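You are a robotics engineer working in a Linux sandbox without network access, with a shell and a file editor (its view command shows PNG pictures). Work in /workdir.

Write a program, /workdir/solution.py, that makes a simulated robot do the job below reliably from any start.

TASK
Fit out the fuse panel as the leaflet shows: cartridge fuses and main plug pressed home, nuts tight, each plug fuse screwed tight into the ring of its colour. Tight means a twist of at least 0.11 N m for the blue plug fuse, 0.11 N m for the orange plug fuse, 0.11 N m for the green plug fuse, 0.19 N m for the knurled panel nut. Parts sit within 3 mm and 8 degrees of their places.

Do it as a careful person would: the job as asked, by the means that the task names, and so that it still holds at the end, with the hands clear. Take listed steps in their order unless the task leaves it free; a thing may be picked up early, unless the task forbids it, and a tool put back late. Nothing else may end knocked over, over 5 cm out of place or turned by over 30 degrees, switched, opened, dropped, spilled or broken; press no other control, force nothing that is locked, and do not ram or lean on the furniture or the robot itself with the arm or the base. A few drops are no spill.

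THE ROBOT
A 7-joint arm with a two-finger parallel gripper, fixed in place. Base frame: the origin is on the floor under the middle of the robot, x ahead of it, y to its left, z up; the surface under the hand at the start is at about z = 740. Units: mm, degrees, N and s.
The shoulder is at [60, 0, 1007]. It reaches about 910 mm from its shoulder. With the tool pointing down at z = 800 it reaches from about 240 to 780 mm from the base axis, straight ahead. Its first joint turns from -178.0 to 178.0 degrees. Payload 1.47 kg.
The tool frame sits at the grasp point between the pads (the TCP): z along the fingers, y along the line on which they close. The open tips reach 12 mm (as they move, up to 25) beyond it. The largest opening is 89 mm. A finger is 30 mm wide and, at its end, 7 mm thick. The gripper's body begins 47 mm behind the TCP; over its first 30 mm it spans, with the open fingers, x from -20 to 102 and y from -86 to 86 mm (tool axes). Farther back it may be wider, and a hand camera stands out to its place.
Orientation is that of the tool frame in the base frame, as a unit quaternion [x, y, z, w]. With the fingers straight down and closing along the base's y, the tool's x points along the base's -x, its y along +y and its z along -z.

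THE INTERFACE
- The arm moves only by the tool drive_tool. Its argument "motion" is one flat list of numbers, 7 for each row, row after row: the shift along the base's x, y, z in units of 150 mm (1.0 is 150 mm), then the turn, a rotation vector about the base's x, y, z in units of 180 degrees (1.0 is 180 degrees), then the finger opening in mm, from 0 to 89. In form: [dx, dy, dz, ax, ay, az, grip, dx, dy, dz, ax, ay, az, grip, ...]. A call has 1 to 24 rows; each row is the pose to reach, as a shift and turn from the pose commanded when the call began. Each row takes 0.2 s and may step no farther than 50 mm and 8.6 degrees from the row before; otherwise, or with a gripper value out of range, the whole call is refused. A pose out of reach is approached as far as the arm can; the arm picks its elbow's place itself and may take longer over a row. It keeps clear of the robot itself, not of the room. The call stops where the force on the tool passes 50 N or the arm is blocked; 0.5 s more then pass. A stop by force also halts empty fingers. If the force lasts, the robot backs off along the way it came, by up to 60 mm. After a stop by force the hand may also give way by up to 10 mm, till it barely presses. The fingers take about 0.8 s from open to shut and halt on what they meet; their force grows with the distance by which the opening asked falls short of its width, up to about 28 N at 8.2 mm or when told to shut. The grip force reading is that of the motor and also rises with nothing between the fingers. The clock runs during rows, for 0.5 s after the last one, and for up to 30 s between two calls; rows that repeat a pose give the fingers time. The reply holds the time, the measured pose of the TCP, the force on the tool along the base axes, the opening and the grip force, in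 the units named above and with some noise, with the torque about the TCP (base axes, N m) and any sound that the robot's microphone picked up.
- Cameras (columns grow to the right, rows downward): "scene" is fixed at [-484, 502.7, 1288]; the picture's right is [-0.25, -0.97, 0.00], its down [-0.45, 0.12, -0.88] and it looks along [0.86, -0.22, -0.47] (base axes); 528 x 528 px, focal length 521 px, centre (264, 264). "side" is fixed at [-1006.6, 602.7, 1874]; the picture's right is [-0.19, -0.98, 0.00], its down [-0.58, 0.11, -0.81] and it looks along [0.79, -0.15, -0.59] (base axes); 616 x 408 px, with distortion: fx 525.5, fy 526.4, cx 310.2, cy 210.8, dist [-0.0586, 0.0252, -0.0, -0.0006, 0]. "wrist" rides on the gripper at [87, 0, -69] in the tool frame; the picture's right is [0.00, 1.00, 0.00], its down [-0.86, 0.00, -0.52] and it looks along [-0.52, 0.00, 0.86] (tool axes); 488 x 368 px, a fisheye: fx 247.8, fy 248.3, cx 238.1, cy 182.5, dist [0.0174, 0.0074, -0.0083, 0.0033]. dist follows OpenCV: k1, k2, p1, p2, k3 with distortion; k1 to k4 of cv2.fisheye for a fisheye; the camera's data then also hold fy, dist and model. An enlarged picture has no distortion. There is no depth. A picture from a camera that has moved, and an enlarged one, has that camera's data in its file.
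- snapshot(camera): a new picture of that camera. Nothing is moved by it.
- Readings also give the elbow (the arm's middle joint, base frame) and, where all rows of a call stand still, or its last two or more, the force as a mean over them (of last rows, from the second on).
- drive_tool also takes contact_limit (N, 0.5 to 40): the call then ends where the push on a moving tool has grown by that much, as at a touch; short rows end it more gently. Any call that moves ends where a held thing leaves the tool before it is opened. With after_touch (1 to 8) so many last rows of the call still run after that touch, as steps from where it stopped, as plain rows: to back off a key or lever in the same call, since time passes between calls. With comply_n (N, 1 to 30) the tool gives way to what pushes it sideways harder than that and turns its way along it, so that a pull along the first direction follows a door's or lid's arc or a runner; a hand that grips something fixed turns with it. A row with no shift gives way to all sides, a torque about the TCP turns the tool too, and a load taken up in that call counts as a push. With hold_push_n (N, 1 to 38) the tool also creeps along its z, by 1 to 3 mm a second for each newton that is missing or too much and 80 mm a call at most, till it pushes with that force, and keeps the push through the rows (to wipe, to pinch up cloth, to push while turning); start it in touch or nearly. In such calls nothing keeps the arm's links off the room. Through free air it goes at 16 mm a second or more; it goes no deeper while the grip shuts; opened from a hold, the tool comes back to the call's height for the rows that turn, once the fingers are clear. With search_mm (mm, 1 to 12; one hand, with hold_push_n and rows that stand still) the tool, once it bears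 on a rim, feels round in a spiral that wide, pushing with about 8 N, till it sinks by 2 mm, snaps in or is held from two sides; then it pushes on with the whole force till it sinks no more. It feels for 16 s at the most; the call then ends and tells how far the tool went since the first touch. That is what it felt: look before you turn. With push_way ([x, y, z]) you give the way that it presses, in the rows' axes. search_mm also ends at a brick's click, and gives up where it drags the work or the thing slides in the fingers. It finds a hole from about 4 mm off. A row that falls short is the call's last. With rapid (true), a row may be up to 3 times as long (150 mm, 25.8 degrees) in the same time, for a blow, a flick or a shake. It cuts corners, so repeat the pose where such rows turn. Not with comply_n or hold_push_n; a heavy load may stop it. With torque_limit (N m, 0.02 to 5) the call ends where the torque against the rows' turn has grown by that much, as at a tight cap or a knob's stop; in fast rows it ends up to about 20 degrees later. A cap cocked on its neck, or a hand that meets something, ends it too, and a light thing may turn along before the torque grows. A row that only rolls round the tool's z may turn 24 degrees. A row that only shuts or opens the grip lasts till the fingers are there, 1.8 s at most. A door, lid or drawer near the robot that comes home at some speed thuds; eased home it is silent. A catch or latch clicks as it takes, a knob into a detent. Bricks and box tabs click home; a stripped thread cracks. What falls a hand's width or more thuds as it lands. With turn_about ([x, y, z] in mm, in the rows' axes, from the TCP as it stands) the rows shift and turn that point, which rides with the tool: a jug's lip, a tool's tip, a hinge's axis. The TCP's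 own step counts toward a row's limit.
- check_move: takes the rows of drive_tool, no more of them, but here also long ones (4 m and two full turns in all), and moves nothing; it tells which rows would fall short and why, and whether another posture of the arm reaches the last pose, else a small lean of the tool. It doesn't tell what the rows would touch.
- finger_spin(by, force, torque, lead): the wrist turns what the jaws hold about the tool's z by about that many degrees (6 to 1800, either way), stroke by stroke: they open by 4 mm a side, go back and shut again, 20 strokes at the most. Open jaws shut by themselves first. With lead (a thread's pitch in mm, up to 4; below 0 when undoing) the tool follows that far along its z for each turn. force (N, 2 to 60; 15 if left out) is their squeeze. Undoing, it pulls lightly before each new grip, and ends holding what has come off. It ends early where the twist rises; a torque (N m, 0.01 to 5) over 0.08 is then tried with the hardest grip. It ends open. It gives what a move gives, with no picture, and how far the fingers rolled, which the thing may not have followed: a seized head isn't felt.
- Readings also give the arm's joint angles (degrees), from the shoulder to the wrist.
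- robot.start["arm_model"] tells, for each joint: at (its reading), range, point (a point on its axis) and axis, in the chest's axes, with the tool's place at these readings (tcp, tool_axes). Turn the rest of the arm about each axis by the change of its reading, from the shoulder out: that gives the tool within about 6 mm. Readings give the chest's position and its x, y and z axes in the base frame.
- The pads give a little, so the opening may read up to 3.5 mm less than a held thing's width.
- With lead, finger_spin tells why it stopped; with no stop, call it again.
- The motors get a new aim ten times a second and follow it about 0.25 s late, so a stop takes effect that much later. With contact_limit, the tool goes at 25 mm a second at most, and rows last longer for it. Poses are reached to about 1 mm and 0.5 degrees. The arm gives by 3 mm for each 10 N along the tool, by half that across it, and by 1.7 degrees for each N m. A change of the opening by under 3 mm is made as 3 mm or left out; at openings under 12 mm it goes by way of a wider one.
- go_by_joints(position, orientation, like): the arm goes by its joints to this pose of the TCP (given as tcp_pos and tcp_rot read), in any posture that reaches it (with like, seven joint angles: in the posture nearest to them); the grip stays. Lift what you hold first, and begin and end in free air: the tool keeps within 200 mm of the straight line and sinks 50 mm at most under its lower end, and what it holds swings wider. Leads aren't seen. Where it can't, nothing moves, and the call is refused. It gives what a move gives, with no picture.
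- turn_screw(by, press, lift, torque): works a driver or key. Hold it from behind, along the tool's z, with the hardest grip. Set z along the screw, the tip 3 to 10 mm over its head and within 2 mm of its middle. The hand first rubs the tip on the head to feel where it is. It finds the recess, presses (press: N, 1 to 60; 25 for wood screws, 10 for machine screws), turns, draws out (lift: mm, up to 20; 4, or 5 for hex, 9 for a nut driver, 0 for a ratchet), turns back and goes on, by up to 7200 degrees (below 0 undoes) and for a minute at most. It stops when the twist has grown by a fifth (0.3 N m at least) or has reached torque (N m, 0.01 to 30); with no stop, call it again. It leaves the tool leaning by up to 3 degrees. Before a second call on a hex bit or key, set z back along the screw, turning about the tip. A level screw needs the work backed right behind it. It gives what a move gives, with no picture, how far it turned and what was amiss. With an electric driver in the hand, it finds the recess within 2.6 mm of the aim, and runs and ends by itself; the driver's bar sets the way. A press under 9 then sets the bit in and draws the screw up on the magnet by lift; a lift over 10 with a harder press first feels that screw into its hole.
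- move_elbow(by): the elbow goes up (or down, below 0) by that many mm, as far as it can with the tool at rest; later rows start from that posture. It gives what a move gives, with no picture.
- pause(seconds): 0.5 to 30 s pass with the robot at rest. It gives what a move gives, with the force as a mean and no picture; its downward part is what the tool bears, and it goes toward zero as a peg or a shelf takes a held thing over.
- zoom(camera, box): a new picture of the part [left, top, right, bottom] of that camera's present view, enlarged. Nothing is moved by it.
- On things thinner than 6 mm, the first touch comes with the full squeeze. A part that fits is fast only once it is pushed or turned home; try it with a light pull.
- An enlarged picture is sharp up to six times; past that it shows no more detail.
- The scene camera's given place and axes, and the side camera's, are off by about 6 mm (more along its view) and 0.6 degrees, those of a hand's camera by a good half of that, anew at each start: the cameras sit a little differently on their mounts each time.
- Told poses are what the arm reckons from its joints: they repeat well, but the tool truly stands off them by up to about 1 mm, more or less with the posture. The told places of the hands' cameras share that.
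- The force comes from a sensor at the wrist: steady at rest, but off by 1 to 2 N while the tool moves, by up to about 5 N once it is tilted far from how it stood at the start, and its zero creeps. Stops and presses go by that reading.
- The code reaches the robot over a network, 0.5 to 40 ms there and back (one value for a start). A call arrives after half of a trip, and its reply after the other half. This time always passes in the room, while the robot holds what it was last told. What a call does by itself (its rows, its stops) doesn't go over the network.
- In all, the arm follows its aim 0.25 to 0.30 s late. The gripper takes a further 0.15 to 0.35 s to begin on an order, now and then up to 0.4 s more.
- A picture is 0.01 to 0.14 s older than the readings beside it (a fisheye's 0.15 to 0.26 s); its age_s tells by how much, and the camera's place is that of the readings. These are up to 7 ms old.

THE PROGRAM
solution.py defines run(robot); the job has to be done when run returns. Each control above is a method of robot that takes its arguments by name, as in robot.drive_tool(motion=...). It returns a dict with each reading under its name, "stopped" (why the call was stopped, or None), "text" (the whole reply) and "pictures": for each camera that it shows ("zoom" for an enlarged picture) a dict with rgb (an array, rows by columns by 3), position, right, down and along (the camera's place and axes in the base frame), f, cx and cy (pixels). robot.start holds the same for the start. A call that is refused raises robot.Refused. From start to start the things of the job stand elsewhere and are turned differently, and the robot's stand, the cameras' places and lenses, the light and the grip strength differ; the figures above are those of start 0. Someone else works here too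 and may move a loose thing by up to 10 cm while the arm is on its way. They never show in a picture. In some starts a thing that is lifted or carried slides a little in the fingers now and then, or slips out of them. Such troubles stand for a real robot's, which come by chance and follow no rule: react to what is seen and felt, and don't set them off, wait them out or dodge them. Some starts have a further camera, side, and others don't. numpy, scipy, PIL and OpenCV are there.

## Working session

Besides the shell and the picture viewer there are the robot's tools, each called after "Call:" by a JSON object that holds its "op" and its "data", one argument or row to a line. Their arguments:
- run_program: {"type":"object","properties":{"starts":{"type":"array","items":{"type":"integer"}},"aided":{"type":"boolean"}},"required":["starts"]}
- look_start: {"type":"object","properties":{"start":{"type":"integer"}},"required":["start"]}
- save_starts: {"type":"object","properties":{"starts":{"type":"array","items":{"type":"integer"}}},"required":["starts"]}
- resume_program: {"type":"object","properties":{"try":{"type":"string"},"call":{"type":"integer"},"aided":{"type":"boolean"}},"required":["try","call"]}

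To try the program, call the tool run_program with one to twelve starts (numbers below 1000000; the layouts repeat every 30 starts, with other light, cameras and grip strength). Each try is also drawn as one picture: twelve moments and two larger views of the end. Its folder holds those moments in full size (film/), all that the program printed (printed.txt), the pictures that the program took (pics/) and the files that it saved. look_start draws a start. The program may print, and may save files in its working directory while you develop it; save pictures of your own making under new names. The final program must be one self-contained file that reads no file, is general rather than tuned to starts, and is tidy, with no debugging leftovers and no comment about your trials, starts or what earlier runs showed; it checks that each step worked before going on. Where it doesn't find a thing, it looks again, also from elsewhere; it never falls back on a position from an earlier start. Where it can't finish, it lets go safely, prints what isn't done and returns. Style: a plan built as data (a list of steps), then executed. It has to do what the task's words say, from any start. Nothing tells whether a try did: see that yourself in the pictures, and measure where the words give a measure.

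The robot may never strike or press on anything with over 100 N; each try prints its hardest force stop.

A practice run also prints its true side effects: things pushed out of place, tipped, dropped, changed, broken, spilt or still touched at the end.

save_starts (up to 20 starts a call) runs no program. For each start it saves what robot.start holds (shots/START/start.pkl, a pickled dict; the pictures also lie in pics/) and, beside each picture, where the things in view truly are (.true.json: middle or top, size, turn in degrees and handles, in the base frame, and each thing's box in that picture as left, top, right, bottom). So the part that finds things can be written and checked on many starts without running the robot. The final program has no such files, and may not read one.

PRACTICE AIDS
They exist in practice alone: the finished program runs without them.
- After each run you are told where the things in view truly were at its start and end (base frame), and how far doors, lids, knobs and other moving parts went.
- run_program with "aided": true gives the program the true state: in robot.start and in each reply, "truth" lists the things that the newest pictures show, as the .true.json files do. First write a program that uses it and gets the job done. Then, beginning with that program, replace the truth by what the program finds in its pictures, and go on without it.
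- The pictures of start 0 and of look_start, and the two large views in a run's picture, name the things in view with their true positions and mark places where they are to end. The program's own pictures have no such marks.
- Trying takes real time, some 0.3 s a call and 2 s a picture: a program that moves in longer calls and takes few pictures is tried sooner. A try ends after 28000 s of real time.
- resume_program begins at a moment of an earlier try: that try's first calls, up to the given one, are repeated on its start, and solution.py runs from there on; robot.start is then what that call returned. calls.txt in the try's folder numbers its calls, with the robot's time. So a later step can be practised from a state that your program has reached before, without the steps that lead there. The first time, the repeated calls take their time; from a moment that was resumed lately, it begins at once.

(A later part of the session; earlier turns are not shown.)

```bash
        ims.append(im)
    h = max(i.shape[0] for i in ims); _dev['n'] += 1
    cv2.imwrite(f'd{_dev["n"]:03d}_{_dev["arm"].reply["t"]:.0f}_{tag.split()[-1]}.jpg', np.hstack([np.pad(i, ((0, h - i.shape[0]), (0, 0), (0, 0))) for i in ims]), [1, 85])


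def keep(tag, views, bench, *more):
    if not _dev['on']: return
    _dev['n'] += 1
    pickle.dump(dict(views=[(v.picture, v.cover) for v in views], fix=views[0].eye.fix, wood=views[0].eye.wood, panel=bench.panel, fitted={k: (v[0].name, v[1]) for k, v in bench.fitted.items()}, more=more), open(f'k{_dev["n"]:03d}_{tag}.pkl', 'wb'))


def report(handler, kind, pose):
    s = f'at {carry(inverse(handler.bench.panel), pose[:3, 3]).round(1)} tilt {angle(pose[:3, 2], UP):.1f}'
    name = {'nut': 'knurled panel nut', 'cover': 'panel cover'}.get(kind.name, kind.name)
    c = carry(pose, (0, 0, 11.3)) if kind is PANEL_COVER else pose[:3, 3]
    T = [t for t in _dev['truth'] if t['name'] == name]
    if T:
        t = min(T, key=lambda t: np.linalg.norm(c - t['centre'])); s += f' err {(c - t["centre"]).round(1)} t{t.get("tilt")}'
    return s


def prepare(fitter, steps):
    _dev.update(on=True, log=open('log.txt', 'w'), trace=open('trace.txt', 'w'), arm=fitter.arm, t0=time.time())
    call = fitter.arm.call

    def spy(control, **kw):
        r = call(control, **kw)
        if 'truth' in r and r.get('pictures'): _dev['truth'] = r['truth']
        if control in ('zoom', 'snapshot'):
            p = list(r['pictures'].values())[0]; a = fitter.arm
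            builtins.print('    pic', control, 'cam-reading', np.array(p['position']) - (a.pose @ fitter.camera.mount)[:3, 3], file=_dev['trace'], flush=True)
        return r
    fitter.arm.call = spy
    return steps
E
python3 - <<'E'
import re
def sub(f,a,b):
    s=open(f).read(); assert a in s,(f,a); open(f,'w').write(s.replace(a,b))
sub('/workdir/src/a_geometry.py','from typing import Callable, Optional','from typing import Optional, Union')
sub('/workdir/src/e_motion.py',"        self.eye = Eye(picture)\n","        self.eye, self.calibrated = Eye(picture), False\n")
sub('/workdir/src/f_bench.py',"COVER_SEAT = shift(z=RIM)\n","")
sub('/workdir/src/f_bench.py','''    def follow_panel(self, views):''','''    def follow_panel(self, views, shape=None):''')
sub('/workdir/src/f_bench.py','''        pose, fit = refine(self.panel_shape(), self.panel, views, (3''','''        shape = shape or self.panel_shape()
        pose, fit = refine(shape, self.panel, views, (3''')
sub('/workdir/src/f_bench.py',"draw('panel', views, self.panel_shape(), pose)","draw('panel', views, shape, pose)")
sub('/workdir/src/f_bench.py','''        for view in views:
            view.cover += [carry(leaflet, LEAFLET_BODY), carry(wall, slab((0, 60), (-300, 250), (0,)))]
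''','''        self.screens = [carry(leaflet, LEAFLET_BODY)]
''')
sub('/workdir/src/f_bench.py',"self.fixtures, self.sightings, self.barren = {}, [], []","self.fixtures, self.screens, self.sightings, self.barren = {}, [], [], []")
sub('/workdir/src/f_bench.py','''    def forget(self, point):''','''    def is_fitted(self, point):
        return any(np.linalg.norm(carry(self.panel, pose[:3, 3]) - point) < 12 for _, pose in self.fitted.values())

    def forget(self, point):''')
sub('/workdir/src/g_handling.py','''        else:
            for view in views:
                view.cover += bench.screens
            if bench.follow_panel(views) is None:
                bench.search_panel(views, range(-30, 31, 4))
                bench.follow_panel(views)
''','''        for view in views:
            view.cover += bench.screens
        if bench.follow_panel(views) is None:
            bench.search_panel(views, range(-30, 31, 4))
            bench.follow_panel(views)
''')
sub('/workdir/src/g_handling.py',"        arm, terrain = self.arm, self.bench.terrain()\n        across","        arm, terrain, around = self.arm, self.bench.terrain(), self.bench.terrain(but=point)\n        across")
sub('/workdir/src/g_handling.py',"range(20, 160, 6)","range(30, 160, 6)")
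sub('/workdir/src/g_handling.py',"(terrain.above(self.bench.terrain_without(point), np.eye(4), sight)[0] < 4)","(around.above(around.tight, np.eye(4), sight)[0] < 4)")
sub('/workdir/src/d_parts.py',"    push: float  # the force with which it is put in\n","    push: float = 0.0  # the force that it takes to get there\n")
s=open('/workdir/src/d_parts.py').read(); s=re.sub(r", push=(3\.5|4|3)\b","",s); open('/workdir/src/d_parts.py','w').write(s)
E
python3 dev/build.py; python3 -m pyflakes solution.py 2>/dev/null | head; cd dev; cat > k11.py <<'E'
from data import *
from sol import *
import sol; sol._dev['say']=True
cal=pickle.load(open('cal.pkl','rb'))
for k in range(20):
    st=pickle.load(open(f'/workdir/shots/{k}/start.pkl','rb')); t0=time.time()
    V=[(mk(st,p,Eye(p)) if c=='wrist' else View(p,Eye(p))) for c,p in st['pictures'].items()]
    a=find_cover_roughly(V[:2]); s='%d %.2f %s %.0f'%(k,a[0],a[1][:2,3],bearing(a[1][:3,0]))
    if k not in DS: print(s); continue
    D=load(k); t=th(D,'panel cover')[0]; s+=' true %s %s'%(t['centre'][:2],t['yaw'])
    eye=Eye(D['views'][0][2]); eye.learn_wood(np.vstack([v[2]['rgb'].reshape(-1,3) for v in D['views'][:3]])); eye.fix,P=cal[k]
    V=[mk(v[1],v[2],eye) for v in D['views'] if v[0]=='survey']; B=Bench(P)
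    sc,pose=best_match([B.chart(V,10)],BOARD_SIGN,range(-30,31,5)); pose,f=refine(BOARD,pose@shift(z=-10),V,LEVEL,(8,5,3,2))
    print(s,'board %.2f %.2f'%(sc,f),six(inverse(truepose(th(D,'fuse parts board')[0],740))@pose)[[0,1,5]],'%.1fs'%(time.time()-t0))
E
python3 k11.py
```

```text
0 0.29 [345. 290.] -45 true [344.0, 288.0] -46.0 board 0.17 0.18 [ 675.05 -193.07   24.9 ] 5.7s
1 0.37 [495.  30.] -87 true [493.0, 34.0] -87.0 board 0.18 0.24 [-22.64  81.61  11.61] 5.6s
2 0.49 [380. 270.] -38 true [378.0, 267.0] -38.0 board 0.20 0.15 [500.26   5.22   3.76] 5.5s
3 0.29 [375. 190.] -45
4 0.26 [355. 270.] -45 true [368.0, 256.0] -45.0 board 0.17 0.26 [-6.65 86.14  4.1 ] 5.5s
5 0.28 [350. 370.] -38
6 0.39 [425. 155.] 126 true [419.0, 154.0] 129.0 board 0.21 0.19 [131.11 -55.88   0.46] 5.5s
7 0.43 [500. 225.] -45 true [498.0, 222.0] -42.0 board 0.17 0.28 [133.51 -34.63   1.65] 5.6s
8 0.27 [370. 250.] -38 true [374.0, 258.0] -42.0 board 0.19 0.18 [561.64 -72.7  -37.68] 5.5s
9 0.38 [255. 320.] -45 true [257.0, 317.0] -44.0 board 0.17 0.35 [134.16 -64.35   0.07] 5.6s
10 0.39 [310. 230.] -45 true [319.0, 237.0] -45.0 board 0.18 0.29 [139.51 -64.7    3.97] 5.5s
11 0.31 [400. 385.] -45 true [404.0, 388.0] -43.0 board 0.19 0.19 [506.   -12.84   8.9 ] 5.5s
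12 0.44 [270. 295.] -45 true [268.0, 293.0] -45.0 board 0.17 0.31 [174.53 -39.75  -9.12] 5.5s
13 0.49 [360. 285.] -45 true [362.0, 287.0] -46.0 board 0.20 0.17 [ 579.09 -222.06   12.  ] 5.5s
14 0.29 [270. 290.] -52 true [274.0, 289.0] -51.0 board 0.20 0.31 [131.96 -64.8   -0.07] 5.8s
15 0.37 [325. 375.] -45 true [336.0, 380.0] -48.0 board 0.18 0.22 [507.37   7.38  -5.47] 6.1s
16 0.37 [420. 225.] -45 true [418.0, 224.0] -43.0 board 0.19 0.30 [ 330.2  -130.12    0.23] 5.9s
17 0.37 [430. 225.] -38 true [430.0, 226.0] -40.0 board 0.18 0.18 [ 586.42 -207.94   19.7 ] 6.1s
18 0.33 [410. 375.] -38
19 0.31 [360. 375.] -45
```

```bash
cd /workdir; ls; wc -l src/*.py; ls dev runs
```

```text
dev
mont.py
pics
runs
shots
solution.py
src
start0
   93 src/a_geometry.py
  155 src/b_shapes.py
  365 src/c_vision.py
  118 src/d_parts.py
  227 src/e_motion.py
  138 src/f_bench.py
  393 src/g_handling.py
  297 src/h_fitting.py
   77 src/z_dev.py
 1863 total
dev:
build.py
c1.py
cal.pkl
data.py
dims.py
e1.py
e2.py
e3.py
e4.py
e5.py
e6.py
e7.py
g1.py
g2.py
g3.py
g4.py
k1.py
k10.py
k11.py
k2.py
k3.py
k4.py
k5.py
k6.py
k7.py
k8.py
k9.py
pr.sh
quiet.py
s1.py
s2.py
s3.py
s4.py
sol.py
tile.py
v1.py
v2.py
v3.py
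v4.py
vlib.py
x1.npy
x2.npy
xlib.py

runs:
002_start0
003_start0
004_start0
005_start0
006_start0
007_start0
008_start0
009_start1
009_start4
009_start6
009_start7
010_start0
010_start10
010_start11
010_start12
010_start13
010_start14
010_start15
010_start16
010_start17
010_start2
010_start8
010_start9
```

```bash
cd /workdir; cat src/a_geometry.py src/b_shapes.py
```

```text
"""Fit out the fuse panel: cartridge fuses, cover, nuts, plug fuses, main plug.

Lengths are in mm and angles in degrees. A pose is a 4 x 4 matrix in the base frame.
"""
import itertools
from dataclasses import dataclass, replace
from functools import cache, cached_property
from typing import Optional, Union

import cv2
import numpy as np
from scipy.ndimage import map_coordinates
from scipy.spatial.transform import Rotation
from scipy.stats import siegelslopes

BENCH = 740.0
UP = np.array([0.0, 0.0, 1.0])


class Trouble(Exception):
    """An attempt did not work out."""


# ---------------------------------------------------------------- geometry

def frame(at=(0, 0, 0), axes=None):
    pose = np.eye(4)
    pose[:3, 3] = at
    if axes is not None:
        pose[:3, :3] = axes
    return pose


def shift(x=0.0, y=0.0, z=0.0):
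    return frame((x, y, z))


def spin(x=0.0, y=0.0, z=0.0):
    """The turn by this rotation vector."""
    return frame(axes=cv2.Rodrigues(np.radians([x, y, z]))[0])


def nudge(six):
    return shift(*six[:3]) @ spin(*six[3:])


def inverse(pose):
    return np.linalg.inv(pose)


def carry(pose, points):
    return np.asarray(points, float) @ pose[:3, :3].T + pose[:3, 3]


def turned(pose, turn):
    """The pose after a turn, given in base axes, about its own origin."""
    return frame(pose[:3, 3], turn[:3, :3] @ pose[:3, :3])


def turn_between(old, new):
    return Rotation.from_matrix(new[:3, :3] @ old[:3, :3].T).as_rotvec(degrees=True)


def unit(vector):
    return vector / np.maximum(np.linalg.norm(vector, axis=-1, keepdims=True), 1e-9)


def angle(a, b):
    return np.degrees(np.arccos(np.clip(np.sum(unit(a) * unit(b), axis=-1), -1, 1)))


def swing(a, b):
    """The shortest turn that takes direction a to direction b."""
    return spin(*unit(np.cross(a, b)) * angle(a, b))


def bearing(vector):
    return np.degrees(np.arctan2(vector[1], vector[0]))


def wrap(degrees):
    return (degrees + 180) % 360 - 180


def apart(a, b):
    return np.linalg.norm(a[:3, 3] - b[:3, 3])


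def ramp(value, low, high):
    return np.clip((value - low) / (high - low), 0, 1)


DOWN = spin(x=180)


# ---------------------------------------------------------------- shapes
# A shape is a list of convex pieces (look, corner points), painted in this order.

def lathe(*profile, at=(0, 0), sides=32):
    """A body of revolution through these (radius, height) pairs."""
    turn = np.arange(sides) * 2 * np.pi / sides
    return np.vstack([np.c_[at[0] + r * np.cos(turn), at[1] + r * np.sin(turn), np.full(sides, z)]
                      for r, z in profile])


def slab(xs, ys, zs, corner=0.0):
    """A box between these bounds, its upright edges rounded by `corner`."""
    if not corner:
        return np.array(list(itertools.product(xs, ys, zs)), float)
    centres = itertools.product((xs[0] + corner, xs[1] - corner), (ys[0] + corner, ys[1] - corner))
    return np.vstack([lathe(*[(corner, z) for z in zs], at=c, sides=12) for c in centres])


def scatter(solid, spacing):
    """Points all over a convex solid, about this far apart."""
    corners = solid[np.unique(np.round(solid / spacing * 1.5), axis=0, return_index=True)[1]]
    shares = np.linspace(0, 1, int(np.ptp(solid, axis=0).max() / spacing * 1.5) + 2)[:, None, None, None]
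    points = np.vstack([corners, (corners + shares * (corners[:, None] - corners)).reshape(-1, 3)])
    kept = np.unique(np.round(points / spacing), axis=0, return_index=True)[1]
    return np.vstack([corners, points[kept[kept >= len(corners)]]])


def moved(shape, pose, plain=False):
    return [(None if plain else look, carry(pose, points)) for look, points in shape]


def standing_on(look, shape, margin):
    """The shape with a rim of its surroundings."""
    points = np.vstack([points for _, points in shape])
    low, high = points.min(0) - margin, points.max(0) + margin
    return [(look, slab((low[0], high[0]), (low[1], high[1]), (0,)))] + shape


SOCKETS = [(35, 32), (90, 32), (35, -32), (90, -32)]
STUDS = [(-137, 0), (137, 0)]
CLIPS = [(-96.6, 26.1), (-96.6, -26.1)]
MAIN_SOCKET = (-45, 0)
RIM, SOCKET_TOP, COVER_TOP, STUD_TOP = 34.0, 36.0, 37.0, 45.5

PANEL_CASE = [
    ('grey', slab((-151.7, 151.7), (-65.8, 65.8), (0, RIM), 6)),
    ('dark', slab((-149.5, 149.5), (-63.2, 63.2), (RIM - 0.3,), 3)),
    ('light', slab((11, 114.2), (-57.9, 57.9), (4, 15))),
    *[('copper', carry(shift(x, y) @ spin(z=turn), np.vstack([slab((14, 29), (-10.1, 10.1), (10, 15)),
                                                              slab((17, 29), (-10.1, 10.1), (25.5,))])))
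      for x, y in CLIPS for turn in (0, 180)],
    *[(None, lathe((18.7, 15), (18.7, SOCKET_TOP), at=at)) for at in SOCKETS],
    (None, lathe((22, 10), (22, SOCKET_TOP), at=MAIN_SOCKET)),
]
PANEL_TOPS = [
    *[piece for at in SOCKETS for piece in (('light', lathe((18.9, SOCKET_TOP), at=at)),
                                            ('dark', lathe((13.4, SOCKET_TOP - 1), at=at)))],
    (None, lathe((22, SOCKET_TOP), at=MAIN_SOCKET)),
    *[('dark', lathe((3.1, SOCKET_TOP + 0.6), at=(MAIN_SOCKET[0], y))) for y in (-11, 11)],
    *[(None, lathe((6, RIM), (3, STUD_TOP), at=at)) for at in STUDS],
]
PANEL = PANEL_CASE + PANEL_TOPS
PANEL_SOLIDS = [
    slab((-152, 152), (-66, 66), (0, 10)),
    *[slab((-152, 152), (63 * side, 66 * side), (0, RIM)) for side in (-1, 1)],
    *[slab((149 * side, 152 * side), (-66, 66), (0, RIM)) for side in (-1, 1)],
    *[points for _, points in PANEL[2:]],
]

COVER_PLATE = [
    ('grey', slab((-152.1, 152.1), (-66.1, 66.1), (0, 3), 6)),
    ('light', slab((-130.3, -73.3), (20, 56.2), (3,))),
    *[piece for at in SOCKETS for piece in (('ring', lathe((25.9, 3), at=at)), (None, lathe((21.5, 3), at=at)))],
    (None, lathe((23.5, 3), at=MAIN_SOCKET)),
]
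HANDLE_X = -3.5
COVER_HANDLE = [('black', slab((HANDLE_X - 4.8, HANDLE_X + 4.8), (-21.5, 21.5), (3, 22.5)))]
COVER = COVER_PLATE + COVER_HANDLE

CARTRIDGE = [
    ('brass', lathe((6.6, -25.3), (7, -24.7), (7, -13.3))),
    ('red', lathe((6.6, -13.3), (6.6, 13.3))),
    ('brass', lathe((7, 13.3), (7, 24.7), (6.6, 25.3))),
]
NUT = [
    ('dark', lathe((3.3, -7.3))),
    ('steel', lathe((7.5, -7.3), (7.5, -2.3))),
    ('steel', lathe((12.2, -2.3), (12.2, 6), (11.6, 7.3))),
    ('dark', lathe((3.35, 6.4))),
]
MAIN_PLUG = [
    *[('copper', lathe((2, -22), (3, -21), (3, -7), at=(x, 0), sides=12)) for x in (-11, 11)],
    ('black', lathe((21.5, -7), (21.5, 1.3), (20, 2.8))),
    ('red', np.vstack([slab((-18.8, 18.8), (-5.9, 5.9), (2.8, 20.5), 2),
                       slab((-17.3, 17.3), (-4.4, 4.4), (22.2,), 1)])),
]


def plug_fuse(colour):
    return [('brass', lathe((7, -18), (13, -12), (13, 3.8))),
            (colour, lathe((16.3, 3.8), (16.3, 16.5), (15.1, 18))),
            ('label', lathe((9.6, 18.3)))]


BOARD = [
    ('pine', slab((-58, 58), (-125, 125), (0, 8))),
    (None, slab((-31, 31), (61, 121), (0, 24))),
    *[('dark', lathe((3.5, 24), at=(0, y))) for y in (80, 102)],
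    *[(None, slab(xs, (y - 10, y + 10), (0, 17))) for y in (18.5, -29) for xs in ((-24, -15), (15, 24))],
]
BOARD_SIGN = [('wood', slab((-72, 72), (-139, 139), (0,)))] + BOARD[:1] + BOARD[2:4]
BLOCK = [
    ('pine', slab((-58, 58), (-62, 62), (0, 22))),
    *[('dark', lathe((13.5, 22), at=at)) for at in itertools.product((-30, 30), (-32, 32))],
]
CARTON = [('navy', slab((-42.5, 42.5), (-20, 20), (0, 19))), ('light', slab((-37, 37), (-14, 14), (19,)))]
LEAFLET = [('label', np.vstack([slab((-210, 210), (0,), (0,)), slab((-210, 210), (134,), (265,))]))]
LEAFLET_FOOT = [('grey', slab((-207, 207), (0, 16), (0,))), ('wood', slab((-230, 230), (-18, -2), (0,)))]
LEAFLET_BODY = np.vstack([LEAFLET[0][1], slab((-210, 210), (193,), (0,))])
LEAFLET_SOLIDS = [slab((-212, 212), (y - 2, 195), (2 * y + 10,)) for y in range(0, 135, 5)]


def tip_reach(opening):
    """How far the fingertips stand beyond the TCP."""
    return np.sqrt(55 ** 2 - (opening / 2 - 9.03) ** 2) - 30.04


def finger_solids(opening):
    inner, tip = opening / 2, tip_reach(opening)
    knee_y, knee_z = 55 + 0.35 * opening, -45 - 0.28 * opening
    pad = np.vstack([slab((-15, 15), (inner, inner + 7), (tip,)),
                     slab((-15, 15), (inner, inner + 11), (tip - 38,))])
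    link = np.vstack([slab((-13, 13), (inner + 2, inner + 18), (tip - 40,)),
                      slab((-13, 13), (knee_y,), (knee_z - 8, knee_z + 8)),
                      slab((-13, 13), (15,), (-70,))])
    return [solid * (1, side, 1) for solid in (pad, link) for side in (-1, 1)]


PALM = np.vstack([slab((-23, 23), (-51, 51), (-47,)), slab((-27, 27), (-51, 51), (-75,))])
HAND_SOLIDS = [
    np.vstack([slab((-23, 23), (-51, 51), (-47,)), slab((-37, 37), (-51, 51), (-152,))]),
    slab((-57, -34), (-18, 18), (-122, -83)),
    slab((30, 110), (-14, 14), (-102, -64)),
    slab((-50, 50), (-52, 52), (-300, -170)),
]


@cache
def hand_cloud(opening):
    """Points on the two pads, and on the rest of the hand."""
    fingers = finger_solids(opening)
    return (np.vstack([scatter(solid, 6) for solid in fingers[:2]]),
            np.vstack([scatter(solid, 22) for solid in fingers[2:] + HAND_SOLIDS]))
```

```bash
cd /workdir; cat src/c_vision.py
```

```text
# ---------------------------------------------------------------- vision
# A look rates each pixel from 0 to 1 by its log colour, taken relative to the bench's wood:
# u is red over green, v is blue over green, l is brightness.

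def plainness(u, v):
    return ramp(v - u, 0.2, 0.36) * ramp(v - u, 0.95, 0.75) * ramp(u + v, -0.45, -0.25)


LOOKS = {
    'blue': lambda u, v, l: ramp(v - u, 0.8, 1.05),
    'green': lambda u, v, l: ramp(-u - v / 2, 0.4, 0.6) * ramp(v, 0.3, 0.1),
    'orange': lambda u, v, l: ramp(u, 0.15, 0.27) * ramp(v, -0.2, -0.35),
    'red': lambda u, v, l: ramp(u, 0.22, 0.4) * ramp(v, -0.22, -0.08),
    'copper': lambda u, v, l: ramp(u, 0.12, 0.25) * ramp(v, 0.05, -0.08),
    'brass': lambda u, v, l: ramp(v + 1.3 * u, -0.18, -0.35) * ramp(np.abs(u), 0.33, 0.2),
    'grey': lambda u, v, l: plainness(u, v),
    'steel': lambda u, v, l: plainness(u, v) * ramp(l, -0.55, -0.15),
    'black': lambda u, v, l: ramp(v - u, 0.12, 0.28) * ramp(l, -0.05, -0.4),
    'label': lambda u, v, l: ramp(v - u, 0.1, 0.25) * ramp(v - u, 0.95, 0.75) * ramp(u, -0.6, -0.45),
    'light': lambda u, v, l: ramp(v - u, 0.1, 0.25) * ramp(l, 0.1, 0.45),
    'dark': lambda u, v, l: ramp(l, 0.1, -0.35),
    'wood': lambda u, v, l: ramp(np.abs(v - u + 0.05), 0.4, 0.25) * ramp(np.abs(v + 1.3 * u), 0.3, 0.2),
    'pine': lambda u, v, l: ramp(v - u, 0.25, 0.1) * ramp(l, -0.25, 0.15),
    'navy': lambda u, v, l: ramp(v - u, 0.6, 0.85),
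    'foreign': lambda *colour: 1 - np.maximum(LOOKS['wood'](*colour), LOOKS['pine'](*colour)),
    'shine': lambda u, v, l: plainness(u, v) * ramp(l - v + u, -0.8, 0.8),
    'pale': lambda u, v, l: ramp(l + v - u, -1, 2),
    'ring': lambda *colour: np.max([LOOKS[name](*colour) for name in COLOURS], axis=0),
}
COLOURS = ('blue', 'orange', 'green')
SHADES = {'light': 1, 'dark': -1}
FAINT = {'steel': 0.5, 'pine': 0.5, 'black': 0.3}


def log_colour(rgb):
    return np.log(np.asarray(rgb, np.float32) + 6)


class Eye:
    """What is known of one camera: the error of its told place and how wood looks to it."""

    def __init__(self, picture):
        self.fix = np.eye(4)
        self.learn_wood(picture['rgb'].reshape(-1, 3))

    def learn_wood(self, pixels):
        colour = log_colour(pixels)
        self.wood = log_colour((100, 72, 46))
        for radius in (0.2, 0.15, 0.12):
            off = colour - self.wood
            woody = (np.hypot(off[:, 0] - off[:, 1], off[:, 2] - off[:, 1]) < radius) & (np.abs(off[:, 1]) < 0.6)
            if woody.any():
                self.wood = np.median(colour[woody], axis=0)


class View:
    """One picture; `cover` holds the solids that hide parts of it."""

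    def __init__(self, picture, eye, cover=()):
        self.picture, self.eye, self.cover = picture, eye, list(cover)
        self.size = picture['rgb'].shape[:2]
        self.focal = np.array([picture['f'], picture.get('fy', picture['f'])])
        self.centre = np.array([picture['cx'], picture['cy']]) - 0.5
        self.fisheye = picture.get('model') == 'fisheye'
        axes = np.array([picture['right'], picture['down'], picture['along']]).T
        self.told = frame(picture['position'], Rotation.from_matrix(axes).as_matrix())
        self.smooth = cv2.GaussianBlur(picture['rgb'].astype(np.float32), (0, 0), 0.8)
        self.maps = {}

    @property
    def pose(self):
        return self.told @ self.eye.fix

    def project(self, points, told=False):
        local = carry(inverse(self.told if told else self.pose), points)
        flat, depth = local[..., :2], local[..., 2:]
        if not self.fisheye:
            return flat / np.maximum(depth, 1.0) * self.focal + self.centre
        off = np.arctan2(np.linalg.norm(flat, axis=-1, keepdims=True), depth)
        bent = off * np.polyval([*self.picture['dist'][::-1], 1], np.minimum(off, 1.3) ** 2)
        return unit(flat) * bent * self.focal + self.centre

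    def ray(self, pixel):
        return unit(self.pose[:3, :3] @ np.r_[(pixel - self.centre) / self.focal, 1])

    def pixels_per_mm(self, point):
        return self.focal[0] / np.linalg.norm(point - self.pose[:3, 3])

    def look(self, name):
        if name not in self.maps:
            colour = log_colour(self.smooth) - self.eye.wood
            red, green, blue = np.moveaxis(colour, 2, 0)
            self.maps[name] = LOOKS[name](red - green, blue - green, colour.mean(2)).astype(np.float32)
        return self.maps[name]

    def seen(self):
        """1 where the picture shows the room, 0 where it is hidden or blank."""
        hidden = (paint([self.project(solid) for solid in self.cover], self.size) > 0).astype(np.uint8)
        if self.fisheye:
            rows, columns = np.indices(self.size)
            hidden[np.hypot(columns - self.centre[0], rows - self.centre[1]) > 1.02 * self.focal[0]] = 1
        return 1 - cv2.dilate(hidden, np.ones((7, 7), np.uint8)).astype(np.float32)


class Chart:
    """Several views laid out on one level plane, as if seen from straight above."""

    def __init__(self, views, plane, half, step):
        self.views, self.plane, self.step = views, plane, step
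        xs, ys = np.meshgrid(*[np.arange(-h, h + step / 2, step) for h in half])
        self.points = carry(plane, np.dstack([xs, ys, 0 * xs]))
        self.sources = [view.project(self.points).astype(np.float32) for view in views]
        self.weights = [self.lay(view.seen(), source) * unit(view.pose[:3, 3] - self.points)[..., 2] ** 2
                        for view, source in zip(views, self.sources)]
        self.seen, self.maps = (sum(self.weights) > 0.02).astype(np.float32), {}

    @staticmethod
    def lay(image, source):
        return cv2.remap(image, source, None, cv2.INTER_LINEAR)

    def look(self, name):
        if name not in self.maps:
            total = sum(self.lay(view.look(name), source) * weight
                        for view, source, weight in zip(self.views, self.sources, self.weights))
            self.maps[name] = (total / (sum(self.weights) + 1e-6)).astype(np.float32)
        return self.maps[name]

    def mean(self, name, zone):
        """The mean of a look over the seen part of a zone, with the zone's middle at each point."""
        total, area = (cv2.filter2D(image, -1, zone.astype(np.float32), borderType=cv2.BORDER_CONSTANT)
                       for image in (self.look(name) * self.seen, self.seen))
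        return total / np.maximum(area, 0.7 * zone.sum())

    def scores(self, shape, heading):
        """From 0 to 1 at each point: how well each of the shape's looks stands out where it should."""
        outlines = [carry(spin(z=heading), points)[:, :2] / self.step for _, points in shape]
        reach = int(np.abs(np.vstack(outlines)).max() + 2)
        labels = paint([outline + reach for outline in outlines], (2 * reach + 1,) * 2)
        contrasts = []
        for name in {look for look, _ in shape if look}:
            own = pieces_of(shape, name)[labels]
            contrasts.append(self.mean(name, own) - self.mean(name, (labels > 0) & ~own))
        return np.exp(np.mean(np.log(np.clip(contrasts, 0.02, 1)), axis=0))

    def blobs(self, marks):
        """Where round patches, each of a look and radius, stand out on all sides: (contrast, point)."""
        contrasts = []
        for name, radius in marks:
            outer = int((1.4 * radius + 10) / self.step)
            xs, ys = np.meshgrid(*[np.arange(-outer, outer + 1) * self.step] * 2)
            distance = np.hypot(xs, ys)
            ring = (distance > 1.4 * radius + 2) & (distance <= outer * self.step)
            around = np.max([self.mean(name, ring & (side >= 0)) for side in (xs, -xs, ys, -ys)], axis=0)
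            contrasts.append(self.mean(name, distance <= radius) - around)
        contrast = np.exp(np.mean(np.log(np.clip(contrasts, 0.005, 1)), axis=0))
        peaks = (contrast == cv2.dilate(contrast, np.ones((int(44 / self.step),) * 2, np.uint8))) & (contrast > 0.07)
        return list(zip(contrast[peaks], self.points[peaks]))


def best_match(charts, shape, headings):
    """The best score of a shape in charts of one plane, and its pose there."""
    found = []
    for heading in headings:
        score = np.mean([chart.scores(shape, heading) for chart in charts], axis=0)
        at = np.unravel_index(np.argmax(score), score.shape)
        found.append((score[at], frame(charts[0].points[at], charts[0].plane[:3, :3]) @ spin(z=heading)))
    return max(found, key=lambda entry: entry[0])


def pieces_of(shape, name):
    return np.array([False] + [look == name for look, _ in shape])


def paint(outlines, size):
    """A picture of piece numbers, from 1 on, with later pieces over earlier ones."""
    labels = np.zeros(size, np.uint8)
    for number, outline in enumerate(outlines, 1):
        hull = cv2.convexHull(np.round(np.clip(outline, -2e4, 2e4) * 16).astype(np.int32))
        cv2.fillConvexPoly(labels, hull, number, shift=4)
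    return labels


def stencils(shape, labels, border):
    """For each look, +1 where the shape shows it and less than 0 in a border round the shape."""
    square = np.ones((2 * border + 1,) * 2, np.uint8)
    around = (cv2.dilate(labels, square) > 0) & (labels == 0)
    rim = cv2.dilate(around.astype(np.uint8), np.ones((5, 5), np.uint8)) > 0
    for name in {look for look, _ in shape if look}:
        own = pieces_of(shape, name)[labels]
        beside = cv2.dilate((own & rim).astype(np.uint8), square) > 0
        yield name, own.astype(np.float32) - 0.5 * (around & beside).astype(np.float32)


def ordered(shape, pose, view, stacked):
    """The pieces of a stack along its own z, far ones first."""
    if not stacked:
        return shape
    level = carry(inverse(pose), view.pose[:3, 3])[2]
    return sorted(shape, key=lambda piece: -abs(level - piece[1][:, 2].mean()) - (piece[0] != 'dark') * 3)


def sample(image, pixels):
    return map_coordinates(image, [pixels[..., 1], pixels[..., 0]], order=1)


def outline_points(view, shape, pose):
    """Points along the visible outline of each piece, with their outward normals in the picture."""
    outlines = [view.project(carry(pose, points)) for _, points in shape]
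    labels, seen = paint(outlines, view.size), view.seen()
    for number, ((look, points), outline) in enumerate(zip(shape, outlines), 1):
        if look is None:
            continue
        hull = cv2.convexHull(outline.astype(np.float32), returnPoints=False)[:, 0]
        loop = np.r_[hull, hull[0]]
        run = np.r_[0, np.cumsum(np.linalg.norm(np.diff(outline[loop], axis=0), axis=1))]
        steps = np.linspace(0, run[-1], int(np.clip(run[-1] / 4, 12, 150)), endpoint=False)
        model, ahead = (np.stack([np.interp(steps + d, run, points[loop, k]) for k in range(3)], 1)
                        for d in (0.1, 0.2))
        pixels = view.project(carry(pose, model))
        normals = unit(view.project(carry(pose, ahead)) - pixels)[:, ::-1] * (1, -1)
        inside = np.all((pixels > 5) & (pixels < np.array(view.size[::-1]) - 6), axis=1)
        model, pixels, normals = model[inside], pixels[inside], normals[inside]
        inner, outer = (labels[tuple(np.round(pixels + d * normals).astype(int).T[::-1])] for d in (-1.5, 2.5))
        alike = pieces_of(shape, look) & (look not in SHADES)
        keep = (inner == number) & (outer < number) & ~alike[outer] & (sample(seen, pixels) > 0.99)
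        if keep.any():
            yield look, model[keep], pixels[keep], normals[keep]


def edge_marks(view, shape, pose, reach):
    """Pairs the shape's outline with the picture's edges that lie within `reach` mm of it."""
    span = max(1.5, reach * view.pixels_per_mm(pose[:3, 3]))
    offsets = np.arange(-np.ceil(span) - 3, np.ceil(span) + 3.1, 0.5)
    rows = [np.zeros((0, 8))]
    for look, model, pixels, normals in outline_points(view, shape, pose):
        line = pixels[:, None] + normals[:, None] * offsets[:, None]
        colour = np.sqrt(np.stack([sample(view.smooth[..., k], line) for k in range(3)], -1) + 6)
        drop = (colour[:, 4:-6] - colour[:, 6:-4])
        if look in SHADES:
            strength = SHADES[look] * drop.sum(2) / np.sqrt(3)
        else:
            member = sample(view.look(look), line)
            gate = np.maximum(ramp(member[:, :-10] - member[:, 10:], 0.1, 0.5), FAINT.get(look, 0))
            strength = np.linalg.norm(drop, axis=2) * gate
        peak = np.argmax(strength[:, 1:-1], axis=1) + 1
        before, top, after = (strength[np.arange(len(peak)), peak + k] for k in (-1, 0, 1))
        offset = offsets[5 + peak] + 0.25 * (before - after) / np.minimum(before - 2 * top + after, -1e-6)
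        weight = ramp(top, 0.12, 0.4) * (top >= np.maximum(before, after))
        offset = np.where(weight > 0, offset, 0)
        rows.append(np.c_[model, pixels + normals * offset[:, None], normals, weight])
    return np.vstack(rows)


def misses(view, pose, marks):
    return np.sum((view.project(carry(pose, marks[:, :3])) - marks[:, 3:5]) * marks[:, 5:7], axis=1)


def adjust(shape, place, views, spread, reaches, stacked=False):
    """Finds the values x, each within about its spread, for which place(x) fits the views' edges."""
    x, spread = np.zeros(len(spread)), np.array(spread, float)
    for reach in reaches:
        pose = place(x)
        marks = [edge_marks(view, ordered(shape, pose, view, stacked), pose, reach) for view in views]
        trust = np.concatenate([m[:, 7] for m in marks])
        slack = np.concatenate([np.full(len(m), max(0.5, reach * view.pixels_per_mm(pose[:3, 3]) / 3))
                                for view, m in zip(views, marks)])

        def errors(values):
            trial = place(values)
            return np.concatenate([misses(view, trial, m) for view, m in zip(views, marks)]) / slack

        slope = np.stack([errors(x + 0.01 * step) for step in np.eye(len(x))], 1)
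        error = errors(x)
        slope = (slope - error[:, None]) / 0.01
        change = np.zeros(len(x))
        for _ in range(4):
            weight = trust / (1 + (error + slope @ change) ** 2) / 4
            normal = slope.T @ (slope * weight[:, None]) + np.diag(spread ** -2)
            change = -np.linalg.solve(normal, slope.T @ (weight * error) + x / spread ** 2)
        x = x + change
    hits = (trust > 0.2) & (np.abs(error + slope @ change) < 2)
    return place(x), hits.mean() if len(hits) >= 20 else 0.0


def refine(shape, pose, views, spread, reaches=(2.5, 2, 1.2, 0.7, 0.5), stacked=False, axes=None):
    """The pose that best fits the edges, and the share of the outline that lies on an edge.

    The spread is that of a shift and a turn in `axes` (the base's if left out).
    """
    pivot = frame(pose[:3, 3], None if axes is None else axes[:3, :3])
    return adjust(shape, lambda x: pivot @ nudge(x) @ inverse(pivot) @ pose, views, spread, reaches, stacked)


def calibrate(eye, shape, pose, views):
    """Corrects the hand camera's told place so that a known shape fits all views at once."""
    def place(x):
        eye.fix = nudge(x[6:])
        return pose @ nudge(x[:6])

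    spread = (15, 15, 0.15, 0.05, 0.05, 5, 5, 5, 6, 0.5, 0.5, 0.5)
    return adjust(shape, place, views, spread, (9, 7, 5, 3, 2, 1.2, 0.8, 0.8))


class Patch:
    """The part of an enlarged view around one point, scaled down for matching."""

    RESOLUTION, HALF = 1.3, 70

    def __init__(self, view, point):
        self.view, self.scale = view, self.RESOLUTION / view.pixels_per_mm(point)
        self.offset = self.HALF - view.project(point) * self.scale
        self.seen, self.maps = self.lay(view.seen()), {}

    def lay(self, image):
        soft = cv2.GaussianBlur(image, (0, 0), 0.4 / self.scale)
        return cv2.warpAffine(soft, np.c_[np.eye(2) * self.scale, self.offset], (2 * self.HALF + 1,) * 2)

    def look(self, name):
        if name not in self.maps:
            self.maps[name] = (2 * self.lay(self.view.look(name)) - 1) * self.seen
        return self.maps[name]

    def match(self, shape, pose, limit):
        """The shape's best match within `limit` mm: its score, the highest score possible, its ray."""
        shape = ordered(shape, pose, self.view, True)
        middle = self.view.project(pose[:3, 3])
        outlines = [(self.view.project(carry(pose, points)) - middle) * self.scale for _, points in shape]
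        reach = int(np.abs(np.vstack(outlines)).max() + 4)
        labels = paint([outline + reach for outline in outlines], (2 * reach + 1,) * 2)
        score = area = 0
        for name, stencil in stencils(shape, labels, 2):
            score = score + cv2.filter2D(self.look(name), -1, stencil, borderType=cv2.BORDER_CONSTANT)
            area = area + cv2.filter2D(self.seen, -1, np.abs(stencil), borderType=cv2.BORDER_CONSTANT)
        rows, columns = np.indices(score.shape)
        x, y = middle * self.scale + self.offset
        score[np.hypot(columns - x, rows - y) > max(0.75, limit * self.RESOLUTION)] = -1e9
        at = np.unravel_index(np.argmax(score), score.shape)
        return score[at], area[at], self.view.ray((at[::-1] - self.offset) / self.scale)


def meet(origins, rays, guess):
    """The point nearest to these rays; the guess settles what they leave open."""
    across = [np.eye(3) - np.outer(ray, ray) for ray in rays]
    return np.linalg.solve(sum(across) + 2e-3 * np.eye(3),
                           sum(a @ origin for a, origin in zip(across, origins)) + 2e-3 * guess)


def recognise(shape, guesses, views, limit, spread=(5, 5, 5, 12, 12, 12), axes=None):
    """The pose of a small part within `limit` mm of one of the guesses, and how well it matches, up to 1."""
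    point = guesses[0][:3, 3]
    patches = [Patch(view, point) for view in views]
    origins = [view.pose[:3, 3] for view in views]
    rough = []
    for guess in guesses:
        scores, _, rays = zip(*[patch.match(shape, guess, limit) for patch in patches])
        rough.append((sum(scores), frame(meet(origins, rays, point), guess[:3, :3])))
    fine = []
    for _, pose in sorted(rough, key=lambda entry: -entry[0])[:4]:
        pose, fit = refine(shape, pose, views, spread, (3, 2.5, 2, 1.2, 0.7, 0.5), True, axes)
        scores, areas, _ = zip(*[patch.match(shape, pose, 0.8) for patch in patches])
        match = sum(scores) / max(sum(areas), 100)
        fine.append((sum(scores) * (0.5 + fit), pose, fit * ramp(match, 0, 0.3)))
    return max(fine, key=lambda entry: entry[0])[1:]
```

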